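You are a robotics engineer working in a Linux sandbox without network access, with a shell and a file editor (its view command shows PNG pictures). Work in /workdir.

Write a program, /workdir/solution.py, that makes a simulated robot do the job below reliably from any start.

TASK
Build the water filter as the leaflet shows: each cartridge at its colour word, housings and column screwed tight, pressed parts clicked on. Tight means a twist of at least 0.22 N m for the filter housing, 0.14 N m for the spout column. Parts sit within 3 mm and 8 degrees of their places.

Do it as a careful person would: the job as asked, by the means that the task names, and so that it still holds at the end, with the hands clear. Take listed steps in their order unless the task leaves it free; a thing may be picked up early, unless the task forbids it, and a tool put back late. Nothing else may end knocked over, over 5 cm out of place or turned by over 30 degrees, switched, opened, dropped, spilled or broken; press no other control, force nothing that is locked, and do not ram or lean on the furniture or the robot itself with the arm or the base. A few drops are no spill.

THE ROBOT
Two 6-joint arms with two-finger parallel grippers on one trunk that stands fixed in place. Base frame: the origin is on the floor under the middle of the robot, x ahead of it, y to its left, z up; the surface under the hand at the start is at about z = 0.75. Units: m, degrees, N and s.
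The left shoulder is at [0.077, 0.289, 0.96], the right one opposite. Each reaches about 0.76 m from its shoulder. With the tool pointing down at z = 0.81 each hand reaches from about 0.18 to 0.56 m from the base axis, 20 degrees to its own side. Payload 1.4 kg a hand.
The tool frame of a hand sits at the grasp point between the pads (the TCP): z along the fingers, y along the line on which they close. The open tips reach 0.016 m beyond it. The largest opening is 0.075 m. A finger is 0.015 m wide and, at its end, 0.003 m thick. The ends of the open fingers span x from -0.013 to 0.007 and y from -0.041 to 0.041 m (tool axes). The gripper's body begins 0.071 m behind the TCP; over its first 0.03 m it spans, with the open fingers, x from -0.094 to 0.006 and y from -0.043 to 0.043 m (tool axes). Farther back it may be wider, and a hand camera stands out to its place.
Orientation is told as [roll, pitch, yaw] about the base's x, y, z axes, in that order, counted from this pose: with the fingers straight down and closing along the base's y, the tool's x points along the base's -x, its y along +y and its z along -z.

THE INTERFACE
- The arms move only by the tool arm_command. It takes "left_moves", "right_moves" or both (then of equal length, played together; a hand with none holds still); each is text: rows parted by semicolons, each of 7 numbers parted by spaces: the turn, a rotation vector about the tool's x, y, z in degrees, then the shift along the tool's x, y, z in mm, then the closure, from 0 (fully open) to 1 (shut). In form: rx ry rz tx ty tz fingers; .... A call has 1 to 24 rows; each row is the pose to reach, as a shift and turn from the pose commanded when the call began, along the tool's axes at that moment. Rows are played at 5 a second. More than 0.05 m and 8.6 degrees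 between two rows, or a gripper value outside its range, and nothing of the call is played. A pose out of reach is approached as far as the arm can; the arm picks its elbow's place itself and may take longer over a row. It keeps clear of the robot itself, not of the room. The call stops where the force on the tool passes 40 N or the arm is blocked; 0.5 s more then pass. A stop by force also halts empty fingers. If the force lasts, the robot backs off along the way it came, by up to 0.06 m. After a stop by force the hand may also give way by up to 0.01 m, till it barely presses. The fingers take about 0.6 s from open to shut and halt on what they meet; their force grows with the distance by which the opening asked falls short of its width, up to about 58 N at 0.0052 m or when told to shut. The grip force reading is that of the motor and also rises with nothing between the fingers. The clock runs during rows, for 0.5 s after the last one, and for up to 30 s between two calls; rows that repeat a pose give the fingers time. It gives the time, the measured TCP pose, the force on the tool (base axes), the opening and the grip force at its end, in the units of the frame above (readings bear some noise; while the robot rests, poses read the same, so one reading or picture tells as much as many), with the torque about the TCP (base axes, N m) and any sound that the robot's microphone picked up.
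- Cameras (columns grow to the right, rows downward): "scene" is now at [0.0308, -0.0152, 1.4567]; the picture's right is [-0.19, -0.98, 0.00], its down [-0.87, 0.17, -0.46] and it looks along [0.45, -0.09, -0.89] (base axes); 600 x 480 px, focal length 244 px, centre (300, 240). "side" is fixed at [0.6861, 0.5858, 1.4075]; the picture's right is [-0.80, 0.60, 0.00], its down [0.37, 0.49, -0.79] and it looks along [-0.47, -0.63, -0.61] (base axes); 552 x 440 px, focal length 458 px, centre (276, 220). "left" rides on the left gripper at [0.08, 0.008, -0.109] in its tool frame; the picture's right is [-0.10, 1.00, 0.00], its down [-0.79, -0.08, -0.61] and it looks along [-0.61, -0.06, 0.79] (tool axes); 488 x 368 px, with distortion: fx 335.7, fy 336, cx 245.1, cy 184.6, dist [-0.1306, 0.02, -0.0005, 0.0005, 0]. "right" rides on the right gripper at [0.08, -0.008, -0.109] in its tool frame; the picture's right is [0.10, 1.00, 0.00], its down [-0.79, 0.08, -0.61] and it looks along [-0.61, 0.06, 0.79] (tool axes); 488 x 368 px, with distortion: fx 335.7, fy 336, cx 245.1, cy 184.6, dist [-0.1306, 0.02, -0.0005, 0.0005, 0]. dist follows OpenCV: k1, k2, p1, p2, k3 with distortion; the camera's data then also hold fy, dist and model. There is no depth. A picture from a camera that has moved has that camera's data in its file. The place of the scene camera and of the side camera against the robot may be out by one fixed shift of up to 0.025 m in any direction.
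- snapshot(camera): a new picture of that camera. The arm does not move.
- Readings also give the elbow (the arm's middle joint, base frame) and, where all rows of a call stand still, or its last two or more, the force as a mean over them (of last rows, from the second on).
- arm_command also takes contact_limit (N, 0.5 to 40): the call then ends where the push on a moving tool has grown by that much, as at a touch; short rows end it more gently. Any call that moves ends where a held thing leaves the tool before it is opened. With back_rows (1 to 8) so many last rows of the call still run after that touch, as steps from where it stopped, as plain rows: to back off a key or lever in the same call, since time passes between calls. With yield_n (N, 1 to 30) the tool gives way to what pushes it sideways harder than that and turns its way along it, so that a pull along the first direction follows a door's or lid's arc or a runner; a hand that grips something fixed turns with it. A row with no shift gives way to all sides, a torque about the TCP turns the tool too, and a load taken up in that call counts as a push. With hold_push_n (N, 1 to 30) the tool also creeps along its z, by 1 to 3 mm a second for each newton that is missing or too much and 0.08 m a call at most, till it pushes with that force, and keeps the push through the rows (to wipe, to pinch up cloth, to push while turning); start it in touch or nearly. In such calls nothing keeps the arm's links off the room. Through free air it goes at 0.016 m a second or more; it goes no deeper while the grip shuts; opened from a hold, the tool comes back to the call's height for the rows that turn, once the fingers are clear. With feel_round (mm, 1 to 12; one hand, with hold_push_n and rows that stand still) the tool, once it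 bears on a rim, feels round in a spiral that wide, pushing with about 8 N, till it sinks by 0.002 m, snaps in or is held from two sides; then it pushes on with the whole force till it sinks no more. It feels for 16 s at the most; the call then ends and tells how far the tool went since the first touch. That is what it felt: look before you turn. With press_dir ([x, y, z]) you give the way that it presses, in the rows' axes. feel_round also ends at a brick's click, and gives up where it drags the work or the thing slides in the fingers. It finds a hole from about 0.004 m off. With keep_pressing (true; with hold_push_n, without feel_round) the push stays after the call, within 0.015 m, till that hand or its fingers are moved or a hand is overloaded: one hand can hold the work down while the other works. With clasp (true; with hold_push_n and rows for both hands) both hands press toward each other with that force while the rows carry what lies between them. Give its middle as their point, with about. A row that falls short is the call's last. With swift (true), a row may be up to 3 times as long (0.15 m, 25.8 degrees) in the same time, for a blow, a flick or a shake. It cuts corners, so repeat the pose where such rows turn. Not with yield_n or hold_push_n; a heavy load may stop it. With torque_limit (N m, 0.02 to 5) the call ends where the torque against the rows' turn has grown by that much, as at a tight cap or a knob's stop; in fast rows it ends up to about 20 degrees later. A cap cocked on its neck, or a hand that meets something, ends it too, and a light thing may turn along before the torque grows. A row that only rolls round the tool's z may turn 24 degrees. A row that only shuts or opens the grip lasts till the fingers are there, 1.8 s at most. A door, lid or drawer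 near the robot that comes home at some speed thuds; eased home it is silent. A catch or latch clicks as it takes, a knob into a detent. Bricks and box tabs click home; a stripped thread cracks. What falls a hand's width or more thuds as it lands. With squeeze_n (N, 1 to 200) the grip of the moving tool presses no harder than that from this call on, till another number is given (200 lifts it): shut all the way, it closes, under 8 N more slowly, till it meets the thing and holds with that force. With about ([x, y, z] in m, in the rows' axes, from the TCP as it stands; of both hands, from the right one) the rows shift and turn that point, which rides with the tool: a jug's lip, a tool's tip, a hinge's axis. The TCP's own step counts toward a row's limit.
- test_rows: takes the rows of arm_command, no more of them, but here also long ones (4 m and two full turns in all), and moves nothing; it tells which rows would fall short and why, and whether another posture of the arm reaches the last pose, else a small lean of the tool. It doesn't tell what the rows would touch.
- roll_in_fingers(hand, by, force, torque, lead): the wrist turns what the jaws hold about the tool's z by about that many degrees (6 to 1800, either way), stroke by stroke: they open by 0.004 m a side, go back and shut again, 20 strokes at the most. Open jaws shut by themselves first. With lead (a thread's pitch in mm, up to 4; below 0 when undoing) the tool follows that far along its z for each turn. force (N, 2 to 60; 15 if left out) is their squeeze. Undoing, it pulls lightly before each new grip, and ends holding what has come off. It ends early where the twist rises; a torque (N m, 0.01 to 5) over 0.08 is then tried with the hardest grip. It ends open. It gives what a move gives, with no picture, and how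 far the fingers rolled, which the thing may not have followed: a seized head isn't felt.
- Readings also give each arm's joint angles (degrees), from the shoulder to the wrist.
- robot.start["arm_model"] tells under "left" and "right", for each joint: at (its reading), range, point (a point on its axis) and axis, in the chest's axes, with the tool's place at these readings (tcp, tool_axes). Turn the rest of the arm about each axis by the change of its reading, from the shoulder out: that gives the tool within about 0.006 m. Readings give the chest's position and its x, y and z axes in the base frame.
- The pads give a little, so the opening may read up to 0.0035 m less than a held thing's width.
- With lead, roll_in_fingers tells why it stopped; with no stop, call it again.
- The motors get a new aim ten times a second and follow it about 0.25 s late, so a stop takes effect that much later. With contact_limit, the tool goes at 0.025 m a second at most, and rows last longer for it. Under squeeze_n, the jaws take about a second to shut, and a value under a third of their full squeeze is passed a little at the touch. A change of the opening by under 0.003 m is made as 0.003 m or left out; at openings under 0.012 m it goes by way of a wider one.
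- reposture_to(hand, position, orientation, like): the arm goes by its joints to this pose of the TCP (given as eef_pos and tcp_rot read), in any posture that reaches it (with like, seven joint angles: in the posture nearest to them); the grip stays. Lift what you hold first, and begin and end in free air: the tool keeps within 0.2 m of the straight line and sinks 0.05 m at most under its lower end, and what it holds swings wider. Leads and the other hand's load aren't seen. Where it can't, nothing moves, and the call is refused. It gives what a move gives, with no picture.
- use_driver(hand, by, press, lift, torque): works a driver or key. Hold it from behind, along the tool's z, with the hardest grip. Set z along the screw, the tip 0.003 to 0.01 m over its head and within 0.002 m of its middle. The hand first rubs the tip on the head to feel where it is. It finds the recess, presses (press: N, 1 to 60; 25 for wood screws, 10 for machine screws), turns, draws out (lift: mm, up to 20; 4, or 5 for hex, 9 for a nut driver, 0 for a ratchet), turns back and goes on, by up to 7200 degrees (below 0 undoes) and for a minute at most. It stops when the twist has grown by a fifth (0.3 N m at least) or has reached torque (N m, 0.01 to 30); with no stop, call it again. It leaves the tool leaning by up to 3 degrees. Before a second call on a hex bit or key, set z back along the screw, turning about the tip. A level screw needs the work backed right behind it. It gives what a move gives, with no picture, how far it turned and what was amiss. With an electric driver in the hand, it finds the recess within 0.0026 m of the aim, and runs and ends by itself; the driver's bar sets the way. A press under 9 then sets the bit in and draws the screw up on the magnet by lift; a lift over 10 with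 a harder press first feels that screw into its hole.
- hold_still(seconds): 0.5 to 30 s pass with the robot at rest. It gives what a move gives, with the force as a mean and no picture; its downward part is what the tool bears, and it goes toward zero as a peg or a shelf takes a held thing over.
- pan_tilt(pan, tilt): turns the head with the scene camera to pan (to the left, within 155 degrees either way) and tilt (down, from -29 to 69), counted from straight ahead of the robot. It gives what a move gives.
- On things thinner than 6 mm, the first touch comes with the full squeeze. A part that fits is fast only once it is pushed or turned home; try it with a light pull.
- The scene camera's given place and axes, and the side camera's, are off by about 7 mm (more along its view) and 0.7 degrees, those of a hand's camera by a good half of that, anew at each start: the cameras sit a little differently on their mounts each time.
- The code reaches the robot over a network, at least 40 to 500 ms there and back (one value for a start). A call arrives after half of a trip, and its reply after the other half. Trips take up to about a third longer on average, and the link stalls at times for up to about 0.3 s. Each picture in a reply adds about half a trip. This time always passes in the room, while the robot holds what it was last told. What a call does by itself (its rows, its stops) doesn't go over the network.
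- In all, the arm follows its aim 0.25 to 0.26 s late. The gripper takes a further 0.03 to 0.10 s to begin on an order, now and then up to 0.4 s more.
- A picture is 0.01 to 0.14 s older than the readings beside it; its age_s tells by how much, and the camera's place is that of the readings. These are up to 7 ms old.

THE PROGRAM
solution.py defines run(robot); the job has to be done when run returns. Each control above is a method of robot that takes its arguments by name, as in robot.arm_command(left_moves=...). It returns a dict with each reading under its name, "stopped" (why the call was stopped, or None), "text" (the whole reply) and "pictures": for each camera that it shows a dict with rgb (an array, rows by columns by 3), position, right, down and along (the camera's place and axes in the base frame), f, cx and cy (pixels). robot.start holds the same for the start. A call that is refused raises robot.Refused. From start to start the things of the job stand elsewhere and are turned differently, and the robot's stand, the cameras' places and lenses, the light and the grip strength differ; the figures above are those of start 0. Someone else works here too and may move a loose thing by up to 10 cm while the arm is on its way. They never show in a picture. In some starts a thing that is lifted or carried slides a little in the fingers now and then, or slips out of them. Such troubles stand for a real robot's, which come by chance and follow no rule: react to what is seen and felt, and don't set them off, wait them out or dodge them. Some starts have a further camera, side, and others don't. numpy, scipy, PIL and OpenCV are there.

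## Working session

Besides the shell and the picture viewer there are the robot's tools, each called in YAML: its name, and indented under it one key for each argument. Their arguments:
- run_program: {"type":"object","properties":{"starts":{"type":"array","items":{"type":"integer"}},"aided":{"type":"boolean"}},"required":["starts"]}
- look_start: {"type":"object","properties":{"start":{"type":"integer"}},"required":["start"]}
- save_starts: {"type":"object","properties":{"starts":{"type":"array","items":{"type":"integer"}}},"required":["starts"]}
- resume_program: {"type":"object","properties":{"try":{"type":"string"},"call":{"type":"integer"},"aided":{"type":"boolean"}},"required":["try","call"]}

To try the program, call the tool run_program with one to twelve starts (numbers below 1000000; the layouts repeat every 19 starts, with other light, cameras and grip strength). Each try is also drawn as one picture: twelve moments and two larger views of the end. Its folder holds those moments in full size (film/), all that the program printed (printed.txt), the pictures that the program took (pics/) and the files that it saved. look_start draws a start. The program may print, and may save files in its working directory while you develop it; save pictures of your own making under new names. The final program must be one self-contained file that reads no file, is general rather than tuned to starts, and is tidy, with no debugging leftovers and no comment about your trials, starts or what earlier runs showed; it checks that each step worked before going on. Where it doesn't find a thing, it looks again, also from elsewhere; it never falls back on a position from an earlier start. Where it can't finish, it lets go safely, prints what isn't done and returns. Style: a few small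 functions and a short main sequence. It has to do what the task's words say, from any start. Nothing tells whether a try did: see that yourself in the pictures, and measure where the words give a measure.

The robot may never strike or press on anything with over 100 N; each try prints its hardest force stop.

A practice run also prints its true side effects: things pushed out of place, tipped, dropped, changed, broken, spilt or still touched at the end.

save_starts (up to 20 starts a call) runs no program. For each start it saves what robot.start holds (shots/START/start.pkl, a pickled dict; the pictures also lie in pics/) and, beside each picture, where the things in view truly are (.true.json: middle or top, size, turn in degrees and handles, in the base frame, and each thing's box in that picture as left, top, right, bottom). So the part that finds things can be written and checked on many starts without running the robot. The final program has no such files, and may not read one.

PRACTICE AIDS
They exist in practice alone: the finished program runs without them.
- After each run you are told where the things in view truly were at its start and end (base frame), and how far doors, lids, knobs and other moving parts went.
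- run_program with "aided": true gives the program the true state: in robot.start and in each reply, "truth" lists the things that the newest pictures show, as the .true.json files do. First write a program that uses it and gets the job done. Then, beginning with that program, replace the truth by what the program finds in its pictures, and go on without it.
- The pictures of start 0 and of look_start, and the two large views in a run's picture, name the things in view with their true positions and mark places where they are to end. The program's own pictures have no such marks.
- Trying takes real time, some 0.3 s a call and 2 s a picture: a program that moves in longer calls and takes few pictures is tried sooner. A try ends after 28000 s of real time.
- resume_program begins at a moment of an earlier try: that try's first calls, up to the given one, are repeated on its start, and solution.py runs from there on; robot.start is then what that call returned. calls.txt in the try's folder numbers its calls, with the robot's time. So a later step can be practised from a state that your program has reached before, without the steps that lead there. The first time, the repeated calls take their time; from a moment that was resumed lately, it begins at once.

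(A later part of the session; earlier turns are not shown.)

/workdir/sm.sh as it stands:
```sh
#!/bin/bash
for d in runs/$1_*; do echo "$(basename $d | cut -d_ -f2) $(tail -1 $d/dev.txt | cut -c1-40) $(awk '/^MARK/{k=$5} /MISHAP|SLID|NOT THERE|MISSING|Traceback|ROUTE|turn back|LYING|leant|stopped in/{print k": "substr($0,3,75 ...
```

run_program:
  starts: [250,251,252,253,254,255,256,258,262,263,266,267]
  aided: true

```text
start 250: the program ran to its end; ended at 1321 s after 648 calls; force stops 0; side effects: none; picture: runs/037_start250/film.png
truly, at the start (base frame, m): filter base middle [0.45, -0.09, 0.776], turned -90.0 degrees; housing seal middle [0.505, -0.295, 0.763], turned -90.0 degrees; sediment cartridge middle [0.4, 0.254, 0.808], turned 175.0 degrees; cartridge cap middle [0.328, 0.313, 0.761], turned -94.0 degrees; housing seal middle [0.505, -0.385, 0.763], turned -90.0 degrees; carbon cartridge middle [0.41, 0.126, 0.808], turned -94.0 degrees; cartridge cap middle [0.322, 0.223, 0.761], turned -94.0 degrees; housing seal middle [0.518, -0.474, 0.763], turned -113.0 degrees; mineral cartridge middle [0.423, 0.306, 0.808], turned -94.0 degrees; cartridge cap middle [0.315, 0.133, 0.761], turned -94.0 degrees; inlet strainer middle [0.305, -0.285, 0.764], turned -90.0 degrees; flow limiter middle [0.4, -0.285, 0.764], turned -90.0 degrees; filter housing middle [0.523, 0.299, 0.82], turned -94.0 degrees; filter housing middle [0.516, 0.209, 0.82], turned -94.0 degrees; filter housing middle [0.51, 0.119, 0.82], turned -94.0 degrees; inlet elbow middle [0.313, -0.35, 0.772], turned -90.0 degrees
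truly, at the end (base frame, m): filter base middle [0.44, -0.085, 0.776], turned -88.0 degrees; housing seal middle [0.466, -0.166, 0.782], turned -129.0 degrees; sediment cartridge middle [0.459, -0.002, 0.834], turned 145.0 degrees; cartridge cap middle [0.459, -0.002, 0.887], turned -139.0 degrees; housing seal middle [0.463, -0.085, 0.782], turned 20.0 degrees; carbon cartridge middle [0.463, -0.084, 0.834], turned -104.0 degrees; cartridge cap middle [0.463, -0.083, 0.887], turned -125.0 degrees; housing seal middle [0.461, -0.002, 0.782], turned -2.0 degrees; mineral cartridge middle [0.466, -0.166, 0.834], turned -61.0 degrees; cartridge cap middle [0.466, -0.166, 0.887], turned -139.0 degrees; inlet strainer middle [0.398, -0.045, 0.79], turned -17.0 degrees; flow limiter middle [0.401, -0.127, 0.79], turned -1.0 degrees; filter housing middle [0.46, -0.002, 0.851], turned -136.0 degrees; filter housing middle [0.463, -0.084, 0.851], turned -137.0 degrees; filter housing middle [0.466, -0.166, 0.851], turned -100.0 degrees; inlet elbow middle [0.391, -0.046, 0.799], turned -89.0 degrees

start 251: the program ran to its end; ended at 1437 s after 725 calls; force stops 0; side effects: none; picture: runs/037_start251/film.png
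truly, at the start (base frame, m): filter base middle [0.45, -0.04, 0.776], turned -90.0 degrees; housing seal middle [0.505, -0.245, 0.763], turned -90.0 degrees; sediment cartridge middle [0.39, 0.289, 0.808], turned -13.0 degrees; cartridge cap middle [0.305, 0.345, 0.761], turned -90.0 degrees; housing seal middle [0.505, -0.335, 0.763], turned -90.0 degrees; carbon cartridge middle [0.4, 0.165, 0.808], turned -90.0 degrees; cartridge cap middle [0.305, 0.255, 0.761], turned -90.0 degrees; housing seal middle [0.505, -0.425, 0.763], turned -90.0 degrees; mineral cartridge middle [0.4, 0.345, 0.808], turned -90.0 degrees; cartridge cap middle [0.305, 0.165, 0.761], turned -90.0 degrees; inlet strainer middle [0.305, -0.235, 0.764], turned -90.0 degrees; flow limiter middle [0.4, -0.235, 0.764], turned -90.0 degrees; filter housing middle [0.623, 0.341, 0.816], turned 94.0 degrees; filter housing middle [0.5, 0.255, 0.82], turned -90.0 degrees; filter housing middle [0.5, 0.165, 0.82], turned -90.0 degrees; inlet elbow middle [0.313, -0.3, 0.772], turned -90.0 degrees
truly, at the end (base frame, m): filter base middle [0.449, -0.04, 0.776], turned -90.0 degrees; housing seal middle [0.471, -0.122, 0.782], turned -129.0 degrees; sediment cartridge middle [0.472, 0.041, 0.834], turned -43.0 degrees; cartridge cap middle [0.471, 0.042, 0.887], turned -149.0 degrees; housing seal middle [0.472, -0.04, 0.782], turned -139.0 degrees; carbon cartridge middle [0.472, -0.041, 0.834], turned -120.0 degrees; cartridge cap middle [0.472, -0.041, 0.887], turned -90.0 degrees; housing seal middle [0.472, 0.041, 0.782], turned 32.0 degrees; mineral cartridge middle [0.472, -0.123, 0.834], turned -75.0 degrees; cartridge cap middle [0.472, -0.123, 0.887], turned -135.0 degrees; inlet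 strainer middle [0.409, 0.001, 0.79], turned -62.0 degrees; flow limiter middle [0.407, -0.082, 0.79], turned -60.0 degrees; filter housing middle [0.472, 0.042, 0.851], turned 70.0 degrees; filter housing middle [0.472, -0.04, 0.851], turned -130.0 degrees; filter housing middle [0.472, -0.122, 0.851], turned -99.0 degrees; inlet elbow middle [0.401, 0.001, 0.799], turned -90.0 degrees

start 252: the program ran to its end; ended at 1498 s after 738 calls; force stops 0; side effects: none; picture: runs/037_start252/film.png
truly, at the start (base frame, m): filter base middle [0.387, -0.032, 0.776], turned 3.0 degrees; housing seal middle [0.378, -0.204, 0.76], turned 30.0 degrees; sediment cartridge middle [0.3, 0.303, 0.808], turned -93.0 degrees; cartridge cap middle [0.21, 0.398, 0.761], turned -93.0 degrees; housing seal middle [0.405, -0.285, 0.763], turned -90.0 degrees; carbon cartridge middle [0.296, 0.213, 0.808], turned -93.0 degrees; cartridge cap middle [0.205, 0.308, 0.761], turned -93.0 degrees; housing seal middle [0.405, -0.375, 0.763], turned -90.0 degrees; mineral cartridge middle [0.305, 0.393, 0.808], turned -93.0 degrees; cartridge cap middle [0.201, 0.218, 0.761], turned -93.0 degrees; inlet strainer middle [0.205, -0.185, 0.764], turned -90.0 degrees; flow limiter middle [0.3, -0.185, 0.764], turned -90.0 degrees; filter housing middle [0.428, 0.479, 0.816], turned -66.0 degrees; filter housing middle [0.4, 0.298, 0.82], turned -93.0 degrees; filter housing middle [0.395, 0.208, 0.82], turned -93.0 degrees; inlet elbow middle [0.213, -0.25, 0.772], turned -90.0 degrees
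truly, at the end (base frame, m): filter base middle [0.387, -0.03, 0.776], turned 2.0 degrees; housing seal middle [0.304, -0.01, 0.782], turned 1.0 degrees; sediment cartridge middle [0.304, -0.01, 0.834], turned -138.0 degrees; cartridge cap middle [0.386, -0.008, 0.887], turned 118.0 degrees; housing seal middle [0.386, -0.006, 0.782], turned -114.0 degrees; carbon cartridge middle [0.386, -0.007, 0.834], turned -107.0 degrees; cartridge cap middle [0.469, -0.004, 0.887], turned -65.0 degrees; housing seal middle [0.468, -0.004, 0.782], turned 13.0 degrees; mineral cartridge middle [0.469, -0.004, 0.834], turned -139.0 degrees; cartridge cap middle [0.305, -0.009, 0.887], turned 162.0 degrees; inlet strainer middle [0.347, -0.072, 0.79], turned -166.0 degrees; flow limiter middle [0.43, -0.069, 0.79], turned -166.0 degrees; filter housing middle [0.468, -0.003, 0.851], turned -120.0 degrees; filter housing middle [0.386, -0.007, 0.851], turned -100.0 degrees; filter housing middle [0.304, -0.01, 0.851], turned -132.0 degrees; inlet elbow middle [0.348, -0.079, 0.799], turned 2.0 degrees

start 253: the program ran to its end; ended at 1483 s after 692 calls; force stops 0; side effects: none; picture: runs/037_start253/film.png
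truly, at the start (base frame, m): filter base middle [0.45, -0.19, 0.776], turned -90.0 degrees; housing seal middle [0.463, -0.371, 0.76], turned 65.0 degrees; sediment cartridge middle [0.4, 0.105, 0.808], turned -90.0 degrees; cartridge cap middle [0.305, 0.195, 0.761], turned -90.0 degrees; housing seal middle [0.489, -0.484, 0.763], turned -90.0 degrees; carbon cartridge middle [0.4, 0.015, 0.808], turned -90.0 degrees; cartridge cap middle [0.305, 0.105, 0.761], turned -90.0 degrees; housing seal middle [0.489, -0.596, 0.763], turned 170.0 degrees; mineral cartridge middle [0.4, 0.195, 0.808], turned -90.0 degrees; cartridge cap middle [0.305, 0.015, 0.761], turned -90.0 degrees; inlet strainer middle [0.289, -0.385, 0.764], turned -90.0 degrees; flow limiter middle [0.384, -0.384, 0.764], turned -90.0 degrees; filter housing middle [0.489, 0.184, 0.82], turned -179.0 degrees; filter housing middle [0.617, 0.101, 0.816], turned -116.0 degrees; filter housing middle [0.5, 0.015, 0.82], turned -90.0 degrees; inlet elbow middle [0.297, -0.45, 0.772], turned -90.0 degrees
truly, at the end (base frame, m): filter base middle [0.445, -0.189, 0.776], turned -88.0 degrees; housing seal middle [0.472, -0.269, 0.782], turned 147.0 degrees; sediment cartridge middle [0.465, -0.107, 0.834], turned -123.0 degrees; cartridge cap middle [0.465, -0.106, 0.887], turned -123.0 degrees; housing seal middle [0.468, -0.189, 0.782], turned 9.0 degrees; carbon cartridge middle [0.469, -0.188, 0.834], turned -120.0 degrees; cartridge cap middle [0.469, -0.188, 0.887], turned -134.0 degrees; housing seal middle [0.465, -0.107, 0.782], turned -82.0 degrees; mineral cartridge middle [0.472, -0.27, 0.834], turned -120.0 degrees; cartridge cap middle [0.471, -0.27, 0.887], turned -135.0 degrees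; inlet strainer middle [0.403, -0.149, 0.79], turned -2.0 degrees; flow limiter middle [0.406, -0.232, 0.79], turned -74.0 degrees; filter housing middle [0.468, -0.188, 0.851], turned 158.0 degrees; filter housing middle [0.465, -0.106, 0.851], turned -141.0 degrees; filter housing middle [0.471, -0.27, 0.851], turned -99.0 degrees; inlet elbow middle [0.396, -0.15, 0.799], turned -85.0 degrees

start 254: the program ran to its end; ended at 1352 s after 677 calls; force stops 0; side effects: none; picture: runs/037_start254/film.png
truly, at the start (base frame, m): filter base middle [0.552, -0.147, 0.776], turned -89.0 degrees; housing seal middle [0.623, -0.35, 0.762], turned 33.0 degrees; sediment cartridge middle [0.492, 0.163, 0.808], turned -95.0 degrees; cartridge cap middle [0.406, 0.262, 0.761], turned -95.0 degrees; housing seal middle [0.605, -0.435, 0.763], turned -90.0 degrees; carbon cartridge middle [0.484, 0.074, 0.808], turned -95.0 degrees; cartridge cap middle [0.398, 0.172, 0.761], turned -95.0 degrees; housing seal middle [0.645, -0.523, 0.764], turned 17.0 degrees; mineral cartridge middle [0.501, 0.253, 0.808], turned -95.0 degrees; cartridge cap middle [0.389, 0.083, 0.761], turned -95.0 degrees; inlet strainer middle [0.405, -0.335, 0.764], turned -90.0 degrees; flow limiter middle [0.5, -0.335, 0.764], turned -90.0 degrees; filter housing middle [0.712, 0.237, 0.816], turned 32.0 degrees; filter housing middle [0.592, 0.222, 0.82], turned -106.0 degrees; filter housing middle [0.583, 0.064, 0.82], turned -95.0 degrees; inlet elbow middle [0.413, -0.4, 0.772], turned -90.0 degrees
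truly, at the end (base frame, m): filter base middle [0.541, -0.143, 0.776], turned -82.0 degrees; housing seal middle [0.574, -0.221, 0.782], turned 108.0 degrees; sediment cartridge middle [0.554, -0.059, 0.834], turned -109.0 degrees; cartridge cap middle [0.554, -0.059, 0.887], turned -124.0 degrees; housing seal middle [0.564, -0.14, 0.782], turned 8.0 degrees; carbon cartridge middle [0.564, -0.14, 0.834], turned -123.0 degrees; cartridge cap middle [0.564, -0.14, 0.887], turned -137.0 degrees; housing seal middle [0.553, -0.059, 0.782], turned 123.0 degrees; mineral cartridge middle [0.575, -0.22, 0.834], turned -122.0 degrees; cartridge cap middle [0.575, -0.221, 0.887], turned -122.0 degrees; inlet strainer middle [0.495, -0.108, 0.79], turned -57.0 degrees; flow limiter middle [0.507, -0.189, 0.79], turned -77.0 degrees; filter housing middle [0.553, -0.058, 0.851], turned -41.0 degrees; filter housing middle [0.564, -0.14, 0.851], turned -173.0 degrees; filter housing middle [0.575, -0.221, 0.851], turned -102.0 degrees; inlet elbow middle [0.488, -0.108, 0.799], turned -82.0 degrees

start 255: the program ran to its end; ended at 1493 s after 742 calls; force stops 0; side effects: none; picture: runs/037_start255/film.png
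truly, at the start (base frame, m): filter base middle [0.511, -0.094, 0.776], turned -87.0 degrees; housing seal middle [0.589, -0.303, 0.764], turned 47.0 degrees; sediment cartridge middle [0.417, 0.236, 0.808], turned 179.0 degrees; cartridge cap middle [0.355, 0.295, 0.761], turned -90.0 degrees; housing seal middle [0.555, -0.385, 0.763], turned -90.0 degrees; carbon cartridge middle [0.45, 0.115, 0.808], turned -90.0 degrees; cartridge cap middle [0.355, 0.205, 0.761], turned -90.0 degrees; housing seal middle [0.572, -0.488, 0.76], turned -30.0 degrees; mineral cartridge middle [0.45, 0.295, 0.808], turned -90.0 degrees; cartridge cap middle [0.355, 0.115, 0.761], turned -90.0 degrees; inlet strainer middle [0.355, -0.285, 0.764], turned -90.0 degrees; flow limiter middle [0.45, -0.285, 0.764], turned -90.0 degrees; filter housing middle [0.529, 0.266, 0.82], turned 20.0 degrees; filter housing middle [0.675, 0.263, 0.816], turned 15.0 degrees; filter housing middle [0.55, 0.115, 0.82], turned -90.0 degrees; inlet elbow middle [0.363, -0.35, 0.772], turned -90.0 degrees
truly, at the end (base frame, m): filter base middle [0.503, -0.094, 0.776], turned -86.0 degrees; housing seal middle [0.53, -0.174, 0.782], turned 63.0 degrees; sediment cartridge middle [0.52, -0.01, 0.834], turned 161.0 degrees; cartridge cap middle [0.521, -0.011, 0.887], turned -122.0 degrees; housing seal middle [0.525, -0.092, 0.782], turned 4.0 degrees; carbon cartridge middle [0.525, -0.092, 0.834], turned -121.0 degrees; cartridge cap middle [0.525, -0.091, 0.887], turned -121.0 degrees; housing seal middle [0.521, -0.011, 0.782], turned 64.0 degrees; mineral cartridge middle [0.532, -0.174, 0.834], turned -121.0 degrees; cartridge cap middle [0.532, -0.174, 0.887], turned -135.0 degrees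; filter housing middle [0.526, -0.092, 0.851], turned -5.0 degrees; filter housing middle [0.52, -0.01, 0.851], turned -10.0 degrees; filter housing middle [0.531, -0.174, 0.851], turned -100.0 degrees; inlet elbow middle [0.452, -0.056, 0.799], turned -86.0 degrees; spout column middle [0.464, -0.137, 0.817], turned -46.0 degrees; swivel spout middle [0.435, -0.139, 0.885], turned -86.0 degrees

start 256: the program ran to its end; ended at 621 s after 287 calls; force stops 0; side effects: none; picture: runs/037_start256/film.png
truly, at the start (base frame, m): filter base middle [0.5, 0.01, 0.776], turned -90.0 degrees; housing seal middle [0.509, -0.184, 0.76], turned -116.0 degrees; sediment cartridge middle [0.442, 0.338, 0.808], turned 11.0 degrees; cartridge cap middle [0.355, 0.395, 0.761], turned -90.0 degrees; housing seal middle [0.555, -0.285, 0.763], turned -90.0 degrees; carbon cartridge middle [0.45, 0.215, 0.808], turned -90.0 degrees; cartridge cap middle [0.355, 0.305, 0.761], turned -90.0 degrees; housing seal middle [0.583, -0.379, 0.764], turned 36.0 degrees; mineral cartridge middle [0.45, 0.395, 0.808], turned -90.0 degrees; cartridge cap middle [0.355, 0.215, 0.761], turned -90.0 degrees; inlet strainer middle [0.355, -0.185, 0.764], turned -90.0 degrees; flow limiter middle [0.45, -0.185, 0.764], turned -90.0 degrees; filter housing middle [0.703, 0.366, 0.816], turned 115.0 degrees; filter housing middle [0.55, 0.305, 0.82], turned -90.0 degrees; filter housing middle [0.55, 0.215, 0.82], turned -90.0 degrees; inlet elbow middle [0.363, -0.25, 0.772], turned -90.0 degrees
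truly, at the end (base frame, m): filter base middle [0.493, 0.009, 0.776], turned -92.0 degrees; housing seal middle [0.513, -0.073, 0.782], turned -178.0 degrees; sediment cartridge middle [0.442, 0.338, 0.808], turned 11.0 degrees; cartridge cap middle [0.355, 0.395, 0.761], turned -90.0 degrees; housing seal middle [0.547, -0.112, 0.771], turned -53.0 degrees; carbon cartridge middle [0.45, 0.215, 0.808], turned -90.0 degrees; cartridge cap middle [0.355, 0.305, 0.761], turned -90.0 degrees; housing seal middle [0.516, 0.008, 0.782], turned 143.0 degrees; mineral cartridge middle [0.45, 0.395, 0.808], turned -90.0 degrees; cartridge cap middle [0.355, 0.215, 0.761], turned -90.0 degrees; inlet strainer middle [0.354, -0.184, 0.764], turned -90.0 degrees; flow limiter middle [0.449, -0.184, 0.764], turned -90.0 degrees; filter housing middle [0.703, 0.366, 0.816], turned 115.0 degrees; filter housing middle [0.55, 0.305, 0.82], turned -90.0 degrees; filter housing middle [0.55, 0.215, 0.82], turned -90.0 degrees; inlet elbow middle [0.363, -0.249, 0.772], turned -90.0 degrees
Stopped: no seal was found. Not mounted: seal, orange cartridge, black cartridge, white cartridge, cap, cap, cap, housing, housing, housing, strainer, limiter, elbow, column, knob, spout

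start 258: the program ran to its end; ended at 1633 s after 754 calls; force stops 0; side effects: none; picture: runs/037_start258/film.png
truly, at the start (base frame, m): filter base middle [0.35, -0.04, 0.776], turned -90.0 degrees; housing seal middle [0.425, -0.246, 0.764], turned -168.0 degrees; sediment cartridge middle [0.268, 0.252, 0.808], turned -91.0 degrees; cartridge cap middle [0.175, 0.344, 0.761], turned -91.0 degrees; housing seal middle [0.405, -0.335, 0.763], turned -90.0 degrees; carbon cartridge middle [0.266, 0.162, 0.808], turned -91.0 degrees; cartridge cap middle [0.173, 0.255, 0.761], turned -91.0 degrees; housing seal middle [0.438, -0.418, 0.764], turned 46.0 degrees; mineral cartridge middle [0.27, 0.342, 0.808], turned -91.0 degrees; cartridge cap middle [0.171, 0.165, 0.761], turned -91.0 degrees; inlet strainer middle [0.205, -0.235, 0.764], turned -90.0 degrees; flow limiter middle [0.3, -0.235, 0.764], turned -90.0 degrees; filter housing middle [0.487, 0.331, 0.816], turned -117.0 degrees; filter housing middle [0.368, 0.25, 0.82], turned -91.0 degrees; filter housing middle [0.366, 0.16, 0.82], turned -91.0 degrees; inlet elbow middle [0.213, -0.3, 0.772], turned -90.0 degrees
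truly, at the end (base frame, m): filter base middle [0.35, -0.04, 0.776], turned -90.0 degrees; housing seal middle [0.373, -0.121, 0.782], turned 149.0 degrees; sediment cartridge middle [0.372, 0.042, 0.834], turned -109.0 degrees; cartridge cap middle [0.372, -0.04, 0.887], turned -47.0 degrees; housing seal middle [0.372, -0.039, 0.782], turned 17.0 degrees; carbon cartridge middle [0.372, -0.039, 0.834], turned -106.0 degrees; cartridge cap middle [0.373, 0.042, 0.887], turned -33.0 degrees; housing seal middle [0.373, 0.042, 0.782], turned 169.0 degrees; mineral cartridge middle [0.373, -0.121, 0.834], turned -138.0 degrees; cartridge cap middle [0.373, -0.121, 0.887], turned 118.0 degrees; inlet strainer middle [0.309, 0.001, 0.79], turned 45.0 degrees; flow limiter middle [0.309, -0.081, 0.79], turned -75.0 degrees; filter housing middle [0.372, 0.043, 0.851], turned -155.0 degrees; filter housing middle [0.373, -0.039, 0.851], turned -130.0 degrees; filter housing middle [0.373, -0.121, 0.851], turned -116.0 degrees; inlet elbow middle [0.302, 0.001, 0.799], turned -90.0 degrees

start 262: the program ran to its end; ended at 1627 s after 783 calls; force stops 0; side effects: none; picture: runs/037_start262/film.png
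truly, at the start (base frame, m): filter base middle [0.4, -0.04, 0.776], turned -90.0 degrees; housing seal middle [0.421, -0.238, 0.763], turned -88.0 degrees; sediment cartridge middle [0.349, 0.255, 0.808], turned -88.0 degrees; cartridge cap middle [0.251, 0.341, 0.761], turned -88.0 degrees; housing seal middle [0.425, -0.328, 0.763], turned -88.0 degrees; carbon cartridge middle [0.353, 0.165, 0.808], turned -88.0 degrees; cartridge cap middle [0.254, 0.251, 0.761], turned -88.0 degrees; housing seal middle [0.428, -0.418, 0.763], turned -88.0 degrees; mineral cartridge middle [0.345, 0.345, 0.808], turned -88.0 degrees; cartridge cap middle [0.258, 0.161, 0.761], turned -88.0 degrees; inlet strainer middle [0.221, -0.235, 0.764], turned -88.0 degrees; flow limiter middle [0.316, -0.231, 0.764], turned -88.0 degrees; filter housing middle [0.421, 0.355, 0.82], turned 141.0 degrees; filter housing middle [0.449, 0.259, 0.82], turned -88.0 degrees; filter housing middle [0.453, 0.169, 0.82], turned -88.0 degrees; inlet elbow middle [0.231, -0.299, 0.772], turned -88.0 degrees
truly, at the end (base frame, m): filter base middle [0.389, -0.043, 0.776], turned -94.0 degrees; housing seal middle [0.406, -0.126, 0.782], turned -139.0 degrees; sediment cartridge middle [0.417, 0.038, 0.834], turned -120.0 degrees; cartridge cap middle [0.416, 0.038, 0.887], turned -177.0 degrees; housing seal middle [0.412, -0.045, 0.782], turned 15.0 degrees; carbon cartridge middle [0.411, -0.044, 0.834], turned -121.0 degrees; cartridge cap middle [0.411, -0.044, 0.887], turned -133.0 degrees; housing seal middle [0.417, 0.037, 0.782], turned 26.0 degrees; mineral cartridge middle [0.406, -0.127, 0.834], turned -148.0 degrees; cartridge cap middle [0.406, -0.127, 0.887], turned -133.0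 degrees; inlet strainer middle [0.351, 0.001, 0.79], turned -14.0 degrees; flow limiter middle [0.344, -0.081, 0.79], turned -60.0 degrees; filter housing middle [0.417, 0.037, 0.851], turned 70.0 degrees; filter housing middle [0.411, -0.044, 0.851], turned -140.0 degrees; filter housing middle [0.405, -0.126, 0.851], turned -97.0 degrees; inlet elbow middle [0.344, 0.002, 0.799], turned -95.0 degrees

start 263: the program ran to its end; ended at 1293 s after 645 calls; force stops 0; side effects: none; picture: runs/037_start263/film.png
truly, at the start (base frame, m): filter base middle [0.462, -0.044, 0.776], turned -88.0 degrees; housing seal middle [0.505, -0.245, 0.763], turned -90.0 degrees; sediment cartridge middle [0.393, 0.251, 0.808], turned -2.0 degrees; cartridge cap middle [0.3, 0.159, 0.761], turned -2.0 degrees; housing seal middle [0.495, -0.332, 0.763], turned 86.0 degrees; carbon cartridge middle [0.483, 0.248, 0.808], turned -2.0 degrees; cartridge cap middle [0.39, 0.156, 0.761], turned -2.0 degrees; housing seal middle [0.474, -0.431, 0.761], turned -176.0 degrees; mineral cartridge middle [0.303, 0.254, 0.808], turned -2.0 degrees; cartridge cap middle [0.48, 0.153, 0.761], turned -2.0 degrees; inlet strainer middle [0.305, -0.235, 0.764], turned -90.0 degrees; flow limiter middle [0.4, -0.235, 0.764], turned -90.0 degrees; filter housing middle [0.307, 0.354, 0.82], turned -2.0 degrees; filter housing middle [0.625, 0.292, 0.816], turned 99.0 degrees; filter housing middle [0.487, 0.348, 0.82], turned -2.0 degrees; inlet elbow middle [0.313, -0.3, 0.772], turned -90.0 degrees
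truly, at the end (base frame, m): filter base middle [0.461, -0.044, 0.776], turned -88.0 degrees; housing seal middle [0.487, -0.125, 0.782], turned -148.0 degrees; sediment cartridge middle [0.482, 0.039, 0.834], turned -18.0 degrees; cartridge cap middle [0.482, 0.038, 0.887], turned 11.0 degrees; housing seal middle [0.485, -0.044, 0.782], turned -168.0 degrees; carbon cartridge middle [0.484, -0.043, 0.834], turned -35.0 degrees; cartridge cap middle [0.484, -0.043, 0.887], turned -20.0 degrees; housing seal middle [0.481, 0.039, 0.782], turned -55.0 degrees; mineral cartridge middle [0.486, -0.125, 0.834], turned -96.0 degrees; cartridge cap middle [0.486, -0.125, 0.887], turned -32.0 degrees; inlet strainer middle [0.418, -0.005, 0.79], turned -62.0 degrees; flow limiter middle [0.421, -0.087, 0.79], turned -60.0 degrees; filter housing middle [0.482, 0.039, 0.851], turned -42.0 degrees; filter housing middle [0.487, -0.125, 0.851], turned 55.0 degrees; filter housing middle [0.484, -0.043, 0.851], turned -42.0 degrees; inlet elbow middle [0.412, -0.004, 0.799], turned -88.0 degrees

start 266: the program ran to its end; ended at 1636 s after 727 calls; force stops 0; side effects: none; picture: runs/037_start266/film.png
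truly, at the start (base frame, m): filter base middle [0.35, -0.09, 0.776], turned -90.0 degrees; housing seal middle [0.384, -0.273, 0.76], turned 130.0 degrees; sediment cartridge middle [0.3, 0.205, 0.808], turned -90.0 degrees; cartridge cap middle [0.205, 0.295, 0.761], turned -90.0 degrees; housing seal middle [0.411, -0.383, 0.763], turned -91.0 degrees; carbon cartridge middle [0.3, 0.115, 0.808], turned -90.0 degrees; cartridge cap middle [0.205, 0.205, 0.761], turned -90.0 degrees; housing seal middle [0.384, -0.475, 0.762], turned -113.0 degrees; mineral cartridge middle [0.3, 0.295, 0.808], turned -90.0 degrees; cartridge cap middle [0.205, 0.115, 0.761], turned -90.0 degrees; inlet strainer middle [0.213, -0.28, 0.764], turned -91.0 degrees; flow limiter middle [0.308, -0.281, 0.764], turned -91.0 degrees; filter housing middle [0.425, 0.299, 0.82], turned -16.0 degrees; filter housing middle [0.519, 0.199, 0.816], turned 158.0 degrees; filter housing middle [0.4, 0.115, 0.82], turned -90.0 degrees; inlet elbow middle [0.22, -0.345, 0.772], turned -91.0 degrees
truly, at the end (base frame, m): filter base middle [0.337, -0.086, 0.776], turned -93.0 degrees; housing seal middle [0.355, -0.169, 0.782], turned 86.0 degrees; sediment cartridge middle [0.364, -0.005, 0.834], turned -105.0 degrees; cartridge cap middle [0.365, -0.005, 0.887], turned -15.0 degrees; housing seal middle [0.36, -0.088, 0.782], turned 19.0 degrees; carbon cartridge middle [0.36, -0.087, 0.834], turned -106.0 degrees; cartridge cap middle [0.361, -0.087, 0.887], turned 165.0 degrees; housing seal middle [0.364, -0.005, 0.782], turned 3.0 degrees; mineral cartridge middle [0.356, -0.169, 0.834], turned 180.0 degrees; cartridge cap middle [0.356, -0.17, 0.887], turned 133.0 degrees; inlet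 strainer middle [0.299, -0.043, 0.79], turned 29.0 degrees; flow limiter middle [0.294, -0.125, 0.79], turned 14.0 degrees; filter housing middle [0.365, -0.005, 0.851], turned -70.0 degrees; filter housing middle [0.36, -0.087, 0.851], turned 118.0 degrees; filter housing middle [0.356, -0.169, 0.851], turned -99.0 degrees; inlet elbow middle [0.292, -0.042, 0.799], turned -92.0 degrees

start 267: the program ran to its end; ended at 1493 s after 686 calls; force stops 0; side effects: none; picture: runs/037_start267/film.png
truly, at the start (base frame, m): filter base middle [0.55, -0.14, 0.776], turned -90.0 degrees; housing seal middle [0.59, -0.348, 0.763], turned -91.0 degrees; sediment cartridge middle [0.49, 0.153, 0.808], turned -88.0 degrees; cartridge cap middle [0.392, 0.239, 0.761], turned -88.0 degrees; housing seal middle [0.664, -0.197, 0.752], turned 16.0 degrees; carbon cartridge middle [0.493, 0.063, 0.808], turned -88.0 degrees; cartridge cap middle [0.395, 0.149, 0.761], turned -88.0 degrees; housing seal middle [0.586, -0.528, 0.763], turned -91.0 degrees; mineral cartridge middle [0.486, 0.243, 0.808], turned -88.0 degrees; cartridge cap middle [0.398, 0.059, 0.761], turned -88.0 degrees; inlet strainer middle [0.391, -0.334, 0.764], turned -91.0 degrees; flow limiter middle [0.486, -0.336, 0.764], turned -91.0 degrees; filter housing middle [0.609, 0.269, 0.82], turned -164.0 degrees; filter housing middle [0.59, 0.157, 0.82], turned -88.0 degrees; filter housing middle [0.593, 0.067, 0.82], turned -88.0 degrees; inlet elbow middle [0.397, -0.399, 0.772], turned -91.0 degrees
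truly, at the end (base frame, m): filter base middle [0.544, -0.142, 0.776], turned -93.0 degrees; housing seal middle [0.561, -0.225, 0.782], turned -20.0 degrees; sediment cartridge middle [0.57, -0.061, 0.834], turned -106.0 degrees; cartridge cap middle [0.57, -0.06, 0.887], turned -120.0 degrees; housing seal middle [0.567, -0.143, 0.782], turned 4.0 degrees; carbon cartridge middle [0.567, -0.143, 0.834], turned -134.0 degrees; cartridge cap middle [0.568, -0.142, 0.887], turned -118.0 degrees; housing seal middle [0.571, -0.062, 0.782], turned -14.0 degrees; mineral cartridge middle [0.563, -0.224, 0.834], turned -103.0 degrees; cartridge cap middle [0.563, -0.225, 0.887], turned -118.0 degrees; inlet strainer middle [0.505, -0.098, 0.79], turned -62.0 degrees; filter housing middle [0.571, -0.061, 0.851], turned 169.0 degrees; filter housing middle [0.566, -0.143, 0.851], turned -113.0 degrees; filter housing middle [0.562, -0.225, 0.851], turned -97.0 degrees; inlet elbow middle [0.498, -0.098, 0.799], turned -93.0 degrees; spout column middle [0.5, -0.181, 0.817], turned -132.0 degrees
```

```bash
cd /workdir; ./sm.sh 037; for d in runs/037_*; do awk '/^MARK.*spout/{p=1} p' $d/dev.txt | grep -E "offset|peck|eased|snap" | grep -v '#' | sed 's/peck tries . miss \[.*\] //; s/  */ /g' | cut -c1-50| tr '\n' ';'; echo; done
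```

```text
start250 END 648 t=1321 cpu 140 rss 273 1: stopped in row 12 (right hand): the held thing left the tool; th|5: SLID 20.7|10: SLID 13.3|
start251 END 725 t=1437 cpu 137 rss 273 2: stopped in row 2 (right hand): the held thing left the tool; th|2: MISHAP stopped in row 2 (right hand): the held thing left the tool; the com|3: stopped in row 11 (left hand): the held thing left the tool; th|
start252 END 738 t=1498 cpu 169 rss 265 
start253 END 692 t=1483 cpu 140 rss 273 18: turn back 12.2 0.0 0.0078|18: turn back -5.3 -0.02 0.0076|
start254 END 677 t=1352 cpu 143 rss 275 
start255 END 742 t=1493 cpu 139 rss 265 1: MISHAP the fingers missed the seal|2 4: MISHAP the orange cartridge does not lie well in the fingers|
start256 END 287 t=621 cpu 99 rss 272 2: stopped in row 17 (right hand): the held thing left the tool; t|2: MISHAP stopped in row 17 (right hand): the held thing left the tool; the co|2: MISSING seal|3: stopped in row 4 (right hand): the held thing left the tool; th|3: MISHAP stopped in row 4 (right hand): the held thing left the tool; the com|3 3: MISSING seal|
start258 END 754 t=1633 cpu 264 rss 267 15: ROUTE margin -7.1 [array([ 0.2, -0.3, 0.9]), array([0.3, 0.2, 0.9]), arra|
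start262 END 783 t=1627 cpu 164 rss 275 16: MISHAP the column did not go in|
start263 END 645 t=1293 cpu 142 rss 274 2: stopped in row 12 (right hand): the held thing left the tool; t|
start266 END 727 t=1636 cpu 283 rss 268 1: MISHAP the arm was blocked|7: MISHAP the arm was blocked|7: {'squeeze_n': 25} stopped in row 3 (right hand): the held thing |7: MISHAP stopped in row 3 (right hand): the held thing left the tool; the com|
start267 END 686 t=1493 cpu 150 rss 270 14: NOT THERE|
 offset [0. 0.]; depth 8.4; push 14 [0, 0] -5.3 snap [0.5, -0.4, 15.1] [-0.06; eased [ 0.1 0.2 0. -0.6 -0.2 -2.2];
 offset [0. 0.]; depth 7.5; push 14 [0, 0] -4.1 snap [0.6, 0.3, 16.4] [-0.05,; eased [ 0.1 0.6 -0. -1.4 -0.4 -1.8];
 offset [0. 0.]; depth 3.5; push 18 [0, 0] -6.2 snap [-0.4, -0.3, 18.5] [-0.1; eased [-0.3 -0.1 0. -0.5 -2. -2.7];
 offset [0. 0.]; depth 1.4; offset [1.7 0. ]; depth 1.2; offset [-1.7 0. ]; depth 1.2; offset [ 0.8 -1.5]; depth 1.3; offset [0.8 1.5]; depth 1.3; offset [-0.8 -1.5]; depth 1.2; offset [-0.8 1.5]; depth 1.3; offset [3.4 0. ]; depth 7.9; push 14 [0, 0] -4.2 snap [0.5, 0.7, 17.8] [-0.1, ; eased [-0.1 0.5 0.1 -1.1 -0.7 -2.5];
 offset [0. 0.]; depth 7.2; push 14 [0, 0] -4.3 snap [1.0, -0.2, 14.0] [-0.12; eased [-0.1 0.1 -0.2 -0.6 -0.1 -0.9];
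 offset [0. 0.]; depth 2.1; offset [1.7 0. ]; depth 6.0; push 14 [0, 0] -5.0 snap [0.4, 0.2, 17.6] [0.0, 0; eased [ 0.1 -0.1 -0.2 -0.3 0.8 -3.6];

 offset [0. 0.]; depth 8.3; push 10 [0, 0] -4.0 snap [0.0, -0.3, 10.3] [-0.03; eased [-0.1 0.2 -0.1 -0.3 -0.2 -2. ];
 offset [0. 0.]; depth 9.1; push 14 [0, 0] -3.3 snap [1.1, 0.8, 16.2] [-0.04,; eased [-0.1 0. 0. -0.7 -0.5 -2.1];
 offset [0. 0.]; depth 9.5; push 14 [0, 0] -5.4 snap [0.7, -0.4, 14.8] [0.02,; eased [ 0.2 0.1 0. -2.1 0.6 -2.3];
 offset [0. 0.]; depth 8.6; push 14 [0, 0] -3.8 snap [1.3, 0.1, 17.6] [0.11, ; eased [ 0.1 0.2 -0.3 -1.6 -0.8 -2.8];
 offset [0. 0.]; depth 5.9; push 14 [0, 0] -4.0 snap [0.4, 0.2, 16.6] [-0.04,; eased [ 0.1 0.2 -0. -1.3 0.2 -2.1];
```

```bash
cd /workdir && awk '/^MARK/{p=1} p' runs/037_start256/dev.txt | cut -c1-180 | head -120
```

```text
MARK 78 t=153 step 1 seal cpu 71
  plan seal [ 507. -184.  759.] 0.8 right direct p20 y75 p20 y15 level 0
    #81 fit seal  q 0.65 seen 0.93 [4.8 4.5 0. ] [ 0.3 -0.3  1.3] z 760.0
   at grasp [ 0.  -0.3  0.1 -2.3  0.3 -1.9]
   width 3.2 of 4.3
   lag 0.3
    #87 fit seal held q 0.64 seen 0.76 [-0.3  1.8 -0.7] [-1.1 -1.4  0.9] z 813.9
    #87 fit seal held q 0.67 seen 0.75 [-0.1  1.9 -5.3] [-2.  -2.2  1.7] z 814.8
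    base True [0.1 0.5 0.6]
    release [0.2 0.2 0.2 0.6 0.2 2.7]
    truth (16, [0.778, 0.802])
    base True [-0.   0.9  0.4]
    seal flat 0.28 hang 0.92 180
    pinch right p20 y0
    width 10.6 [ 0.4  0.5 -0.1  2.9 -1.2  1. ] (16, [0.778, 0.802])
    width 7.7 [ 1.1  2.7  0.6  7.1 -3.4 -9.4] (7, [0.782, 0.794])
    base True [-3.   1.8 -5.1]
    seal flat 0.81 hang 0.55 300
MARK 99 t=232 step 2 seal cpu 75
  plan seal [ 558. -287.  759.] 1.1 right direct p20 y-75 p20 y30 level 0
    #101 fit seal  q 0.68 seen 0.97 [0.8 0.2 0. ] [-4.1 -1.4  1.4] z 760.1
   at grasp [ 0.3 -0.   0.   0.8 -2.   1.9]
   width 3.8 of 4.3
   lag 2.3
   #106 251s  stopped in row 17 (right hand): the held thing left the tool; the commanded pose is now th 
  MISHAP stopped in row 17 (right hand): the held thing left the tool; the commanded pose is now the measured one
  MISSING seal
  plan seal [ 588. -386.  759.] 0.8 right direct p20 y-75 p20 y30 level 0
    #123 fit seal  q 0.67 seen 0.97 [-1.8  0.3  0. ] [-6.   2.5  2.4] z 761.1
   at grasp [-0.   0.1 -0.1  0.1 -1.4 -2.5]
   width 4.8 of 4.3
   lag 0.9
    #130 fit seal held q 0.63 seen 0.67 [-0.6  2.1  0.4] [-1.5 -2.4  2.4] z 809.1
    #130 fit seal held q 0.65 seen 0.67 [0.  2.1 0.1] [-2.2 -3.4  3.4] z 810.1
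    base True [ 0.1 -0.6 -1.5]
    release [-0.1 -0.3 -0.   0.6  0.5  6.6]
    truth (17, [0.777, 0.804])
    base True [ 0.  -0.1  0.1]
    seal flat 0.35 hang 0.90 165
    pinch left p20 y-18
    width 9.3 [-0.4 -0.   0.3 -0.3 -0.2 -0. ] (16, [0.777, 0.802])
    width 8.3 [-0.8  1.   0.3 -1.4  1.5 -4.1] (3, [0.78, 0.788])
    base True [ 0.6 -2.1  0.1]
    seal flat 0.80 hang 0.57 270
MARK 143 t=333 step 3 seal cpu 81
  found seal 0.36 [ 545. -120.  761.] 0 
  plan seal [ 545. -120.  759.] 2.2 right direct p34 y75 p34 y30 level 0
    #156 fit seal  q 0.41 seen 0.61 [ 3.   5.8 -0. ] [-8.9  4.8  1.9] z 760.6
  plan seal [ 536. -115.  761.] 0.7 right direct p40 y15 p34 y30 level 0
    base True [-0.   0.2 -1. ]
    #158 fit seal  q 0.33 seen 0.43 [-0.7  0.5 -0. ] [5.9 0.9 3.5] z 764.1
    base True [-0.1  0.8 -0.8]
    #160 fit seal  q 0.58 seen 0.49 [-16.3  -5.3  -0. ] [ 6.7 -2.1  2.1] z 762.6
  plan seal [ 543. -117.  763.] 0.8 right direct p36 y15 p34 y30 level 0
    base True [0.1 0.7 0.4]
    #162 fit seal  q 0.47 seen 0.50 [-8.6  1.   0. ] [3.4 1.3 5.5] z 768.2
   at grasp [-0.1 -0.8 -0.2 -4.1  1.8 -0.5]
   width 5.4 of 4.3
   #166 384s  stopped in row 4 (right hand): the held thing left the tool; the commanded pose is now the 
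  MISHAP stopped in row 4 (right hand): the held thing left the tool; the commanded pose is now the measured one
  MISSING seal
  MISSING seal
  MISSING seal
END 287 t=621 cpu 99 rss 272
```

```bash
cd /workdir && python3 off.py 037_start256 107-120,143-185 6 .8
```

```text
[112, 114, 116, 118, 120, 143, 146, 148, 150, 152, 154, 156, 158, 160, 162, 172, 174, 176, 178, 180, 182, 184]
```

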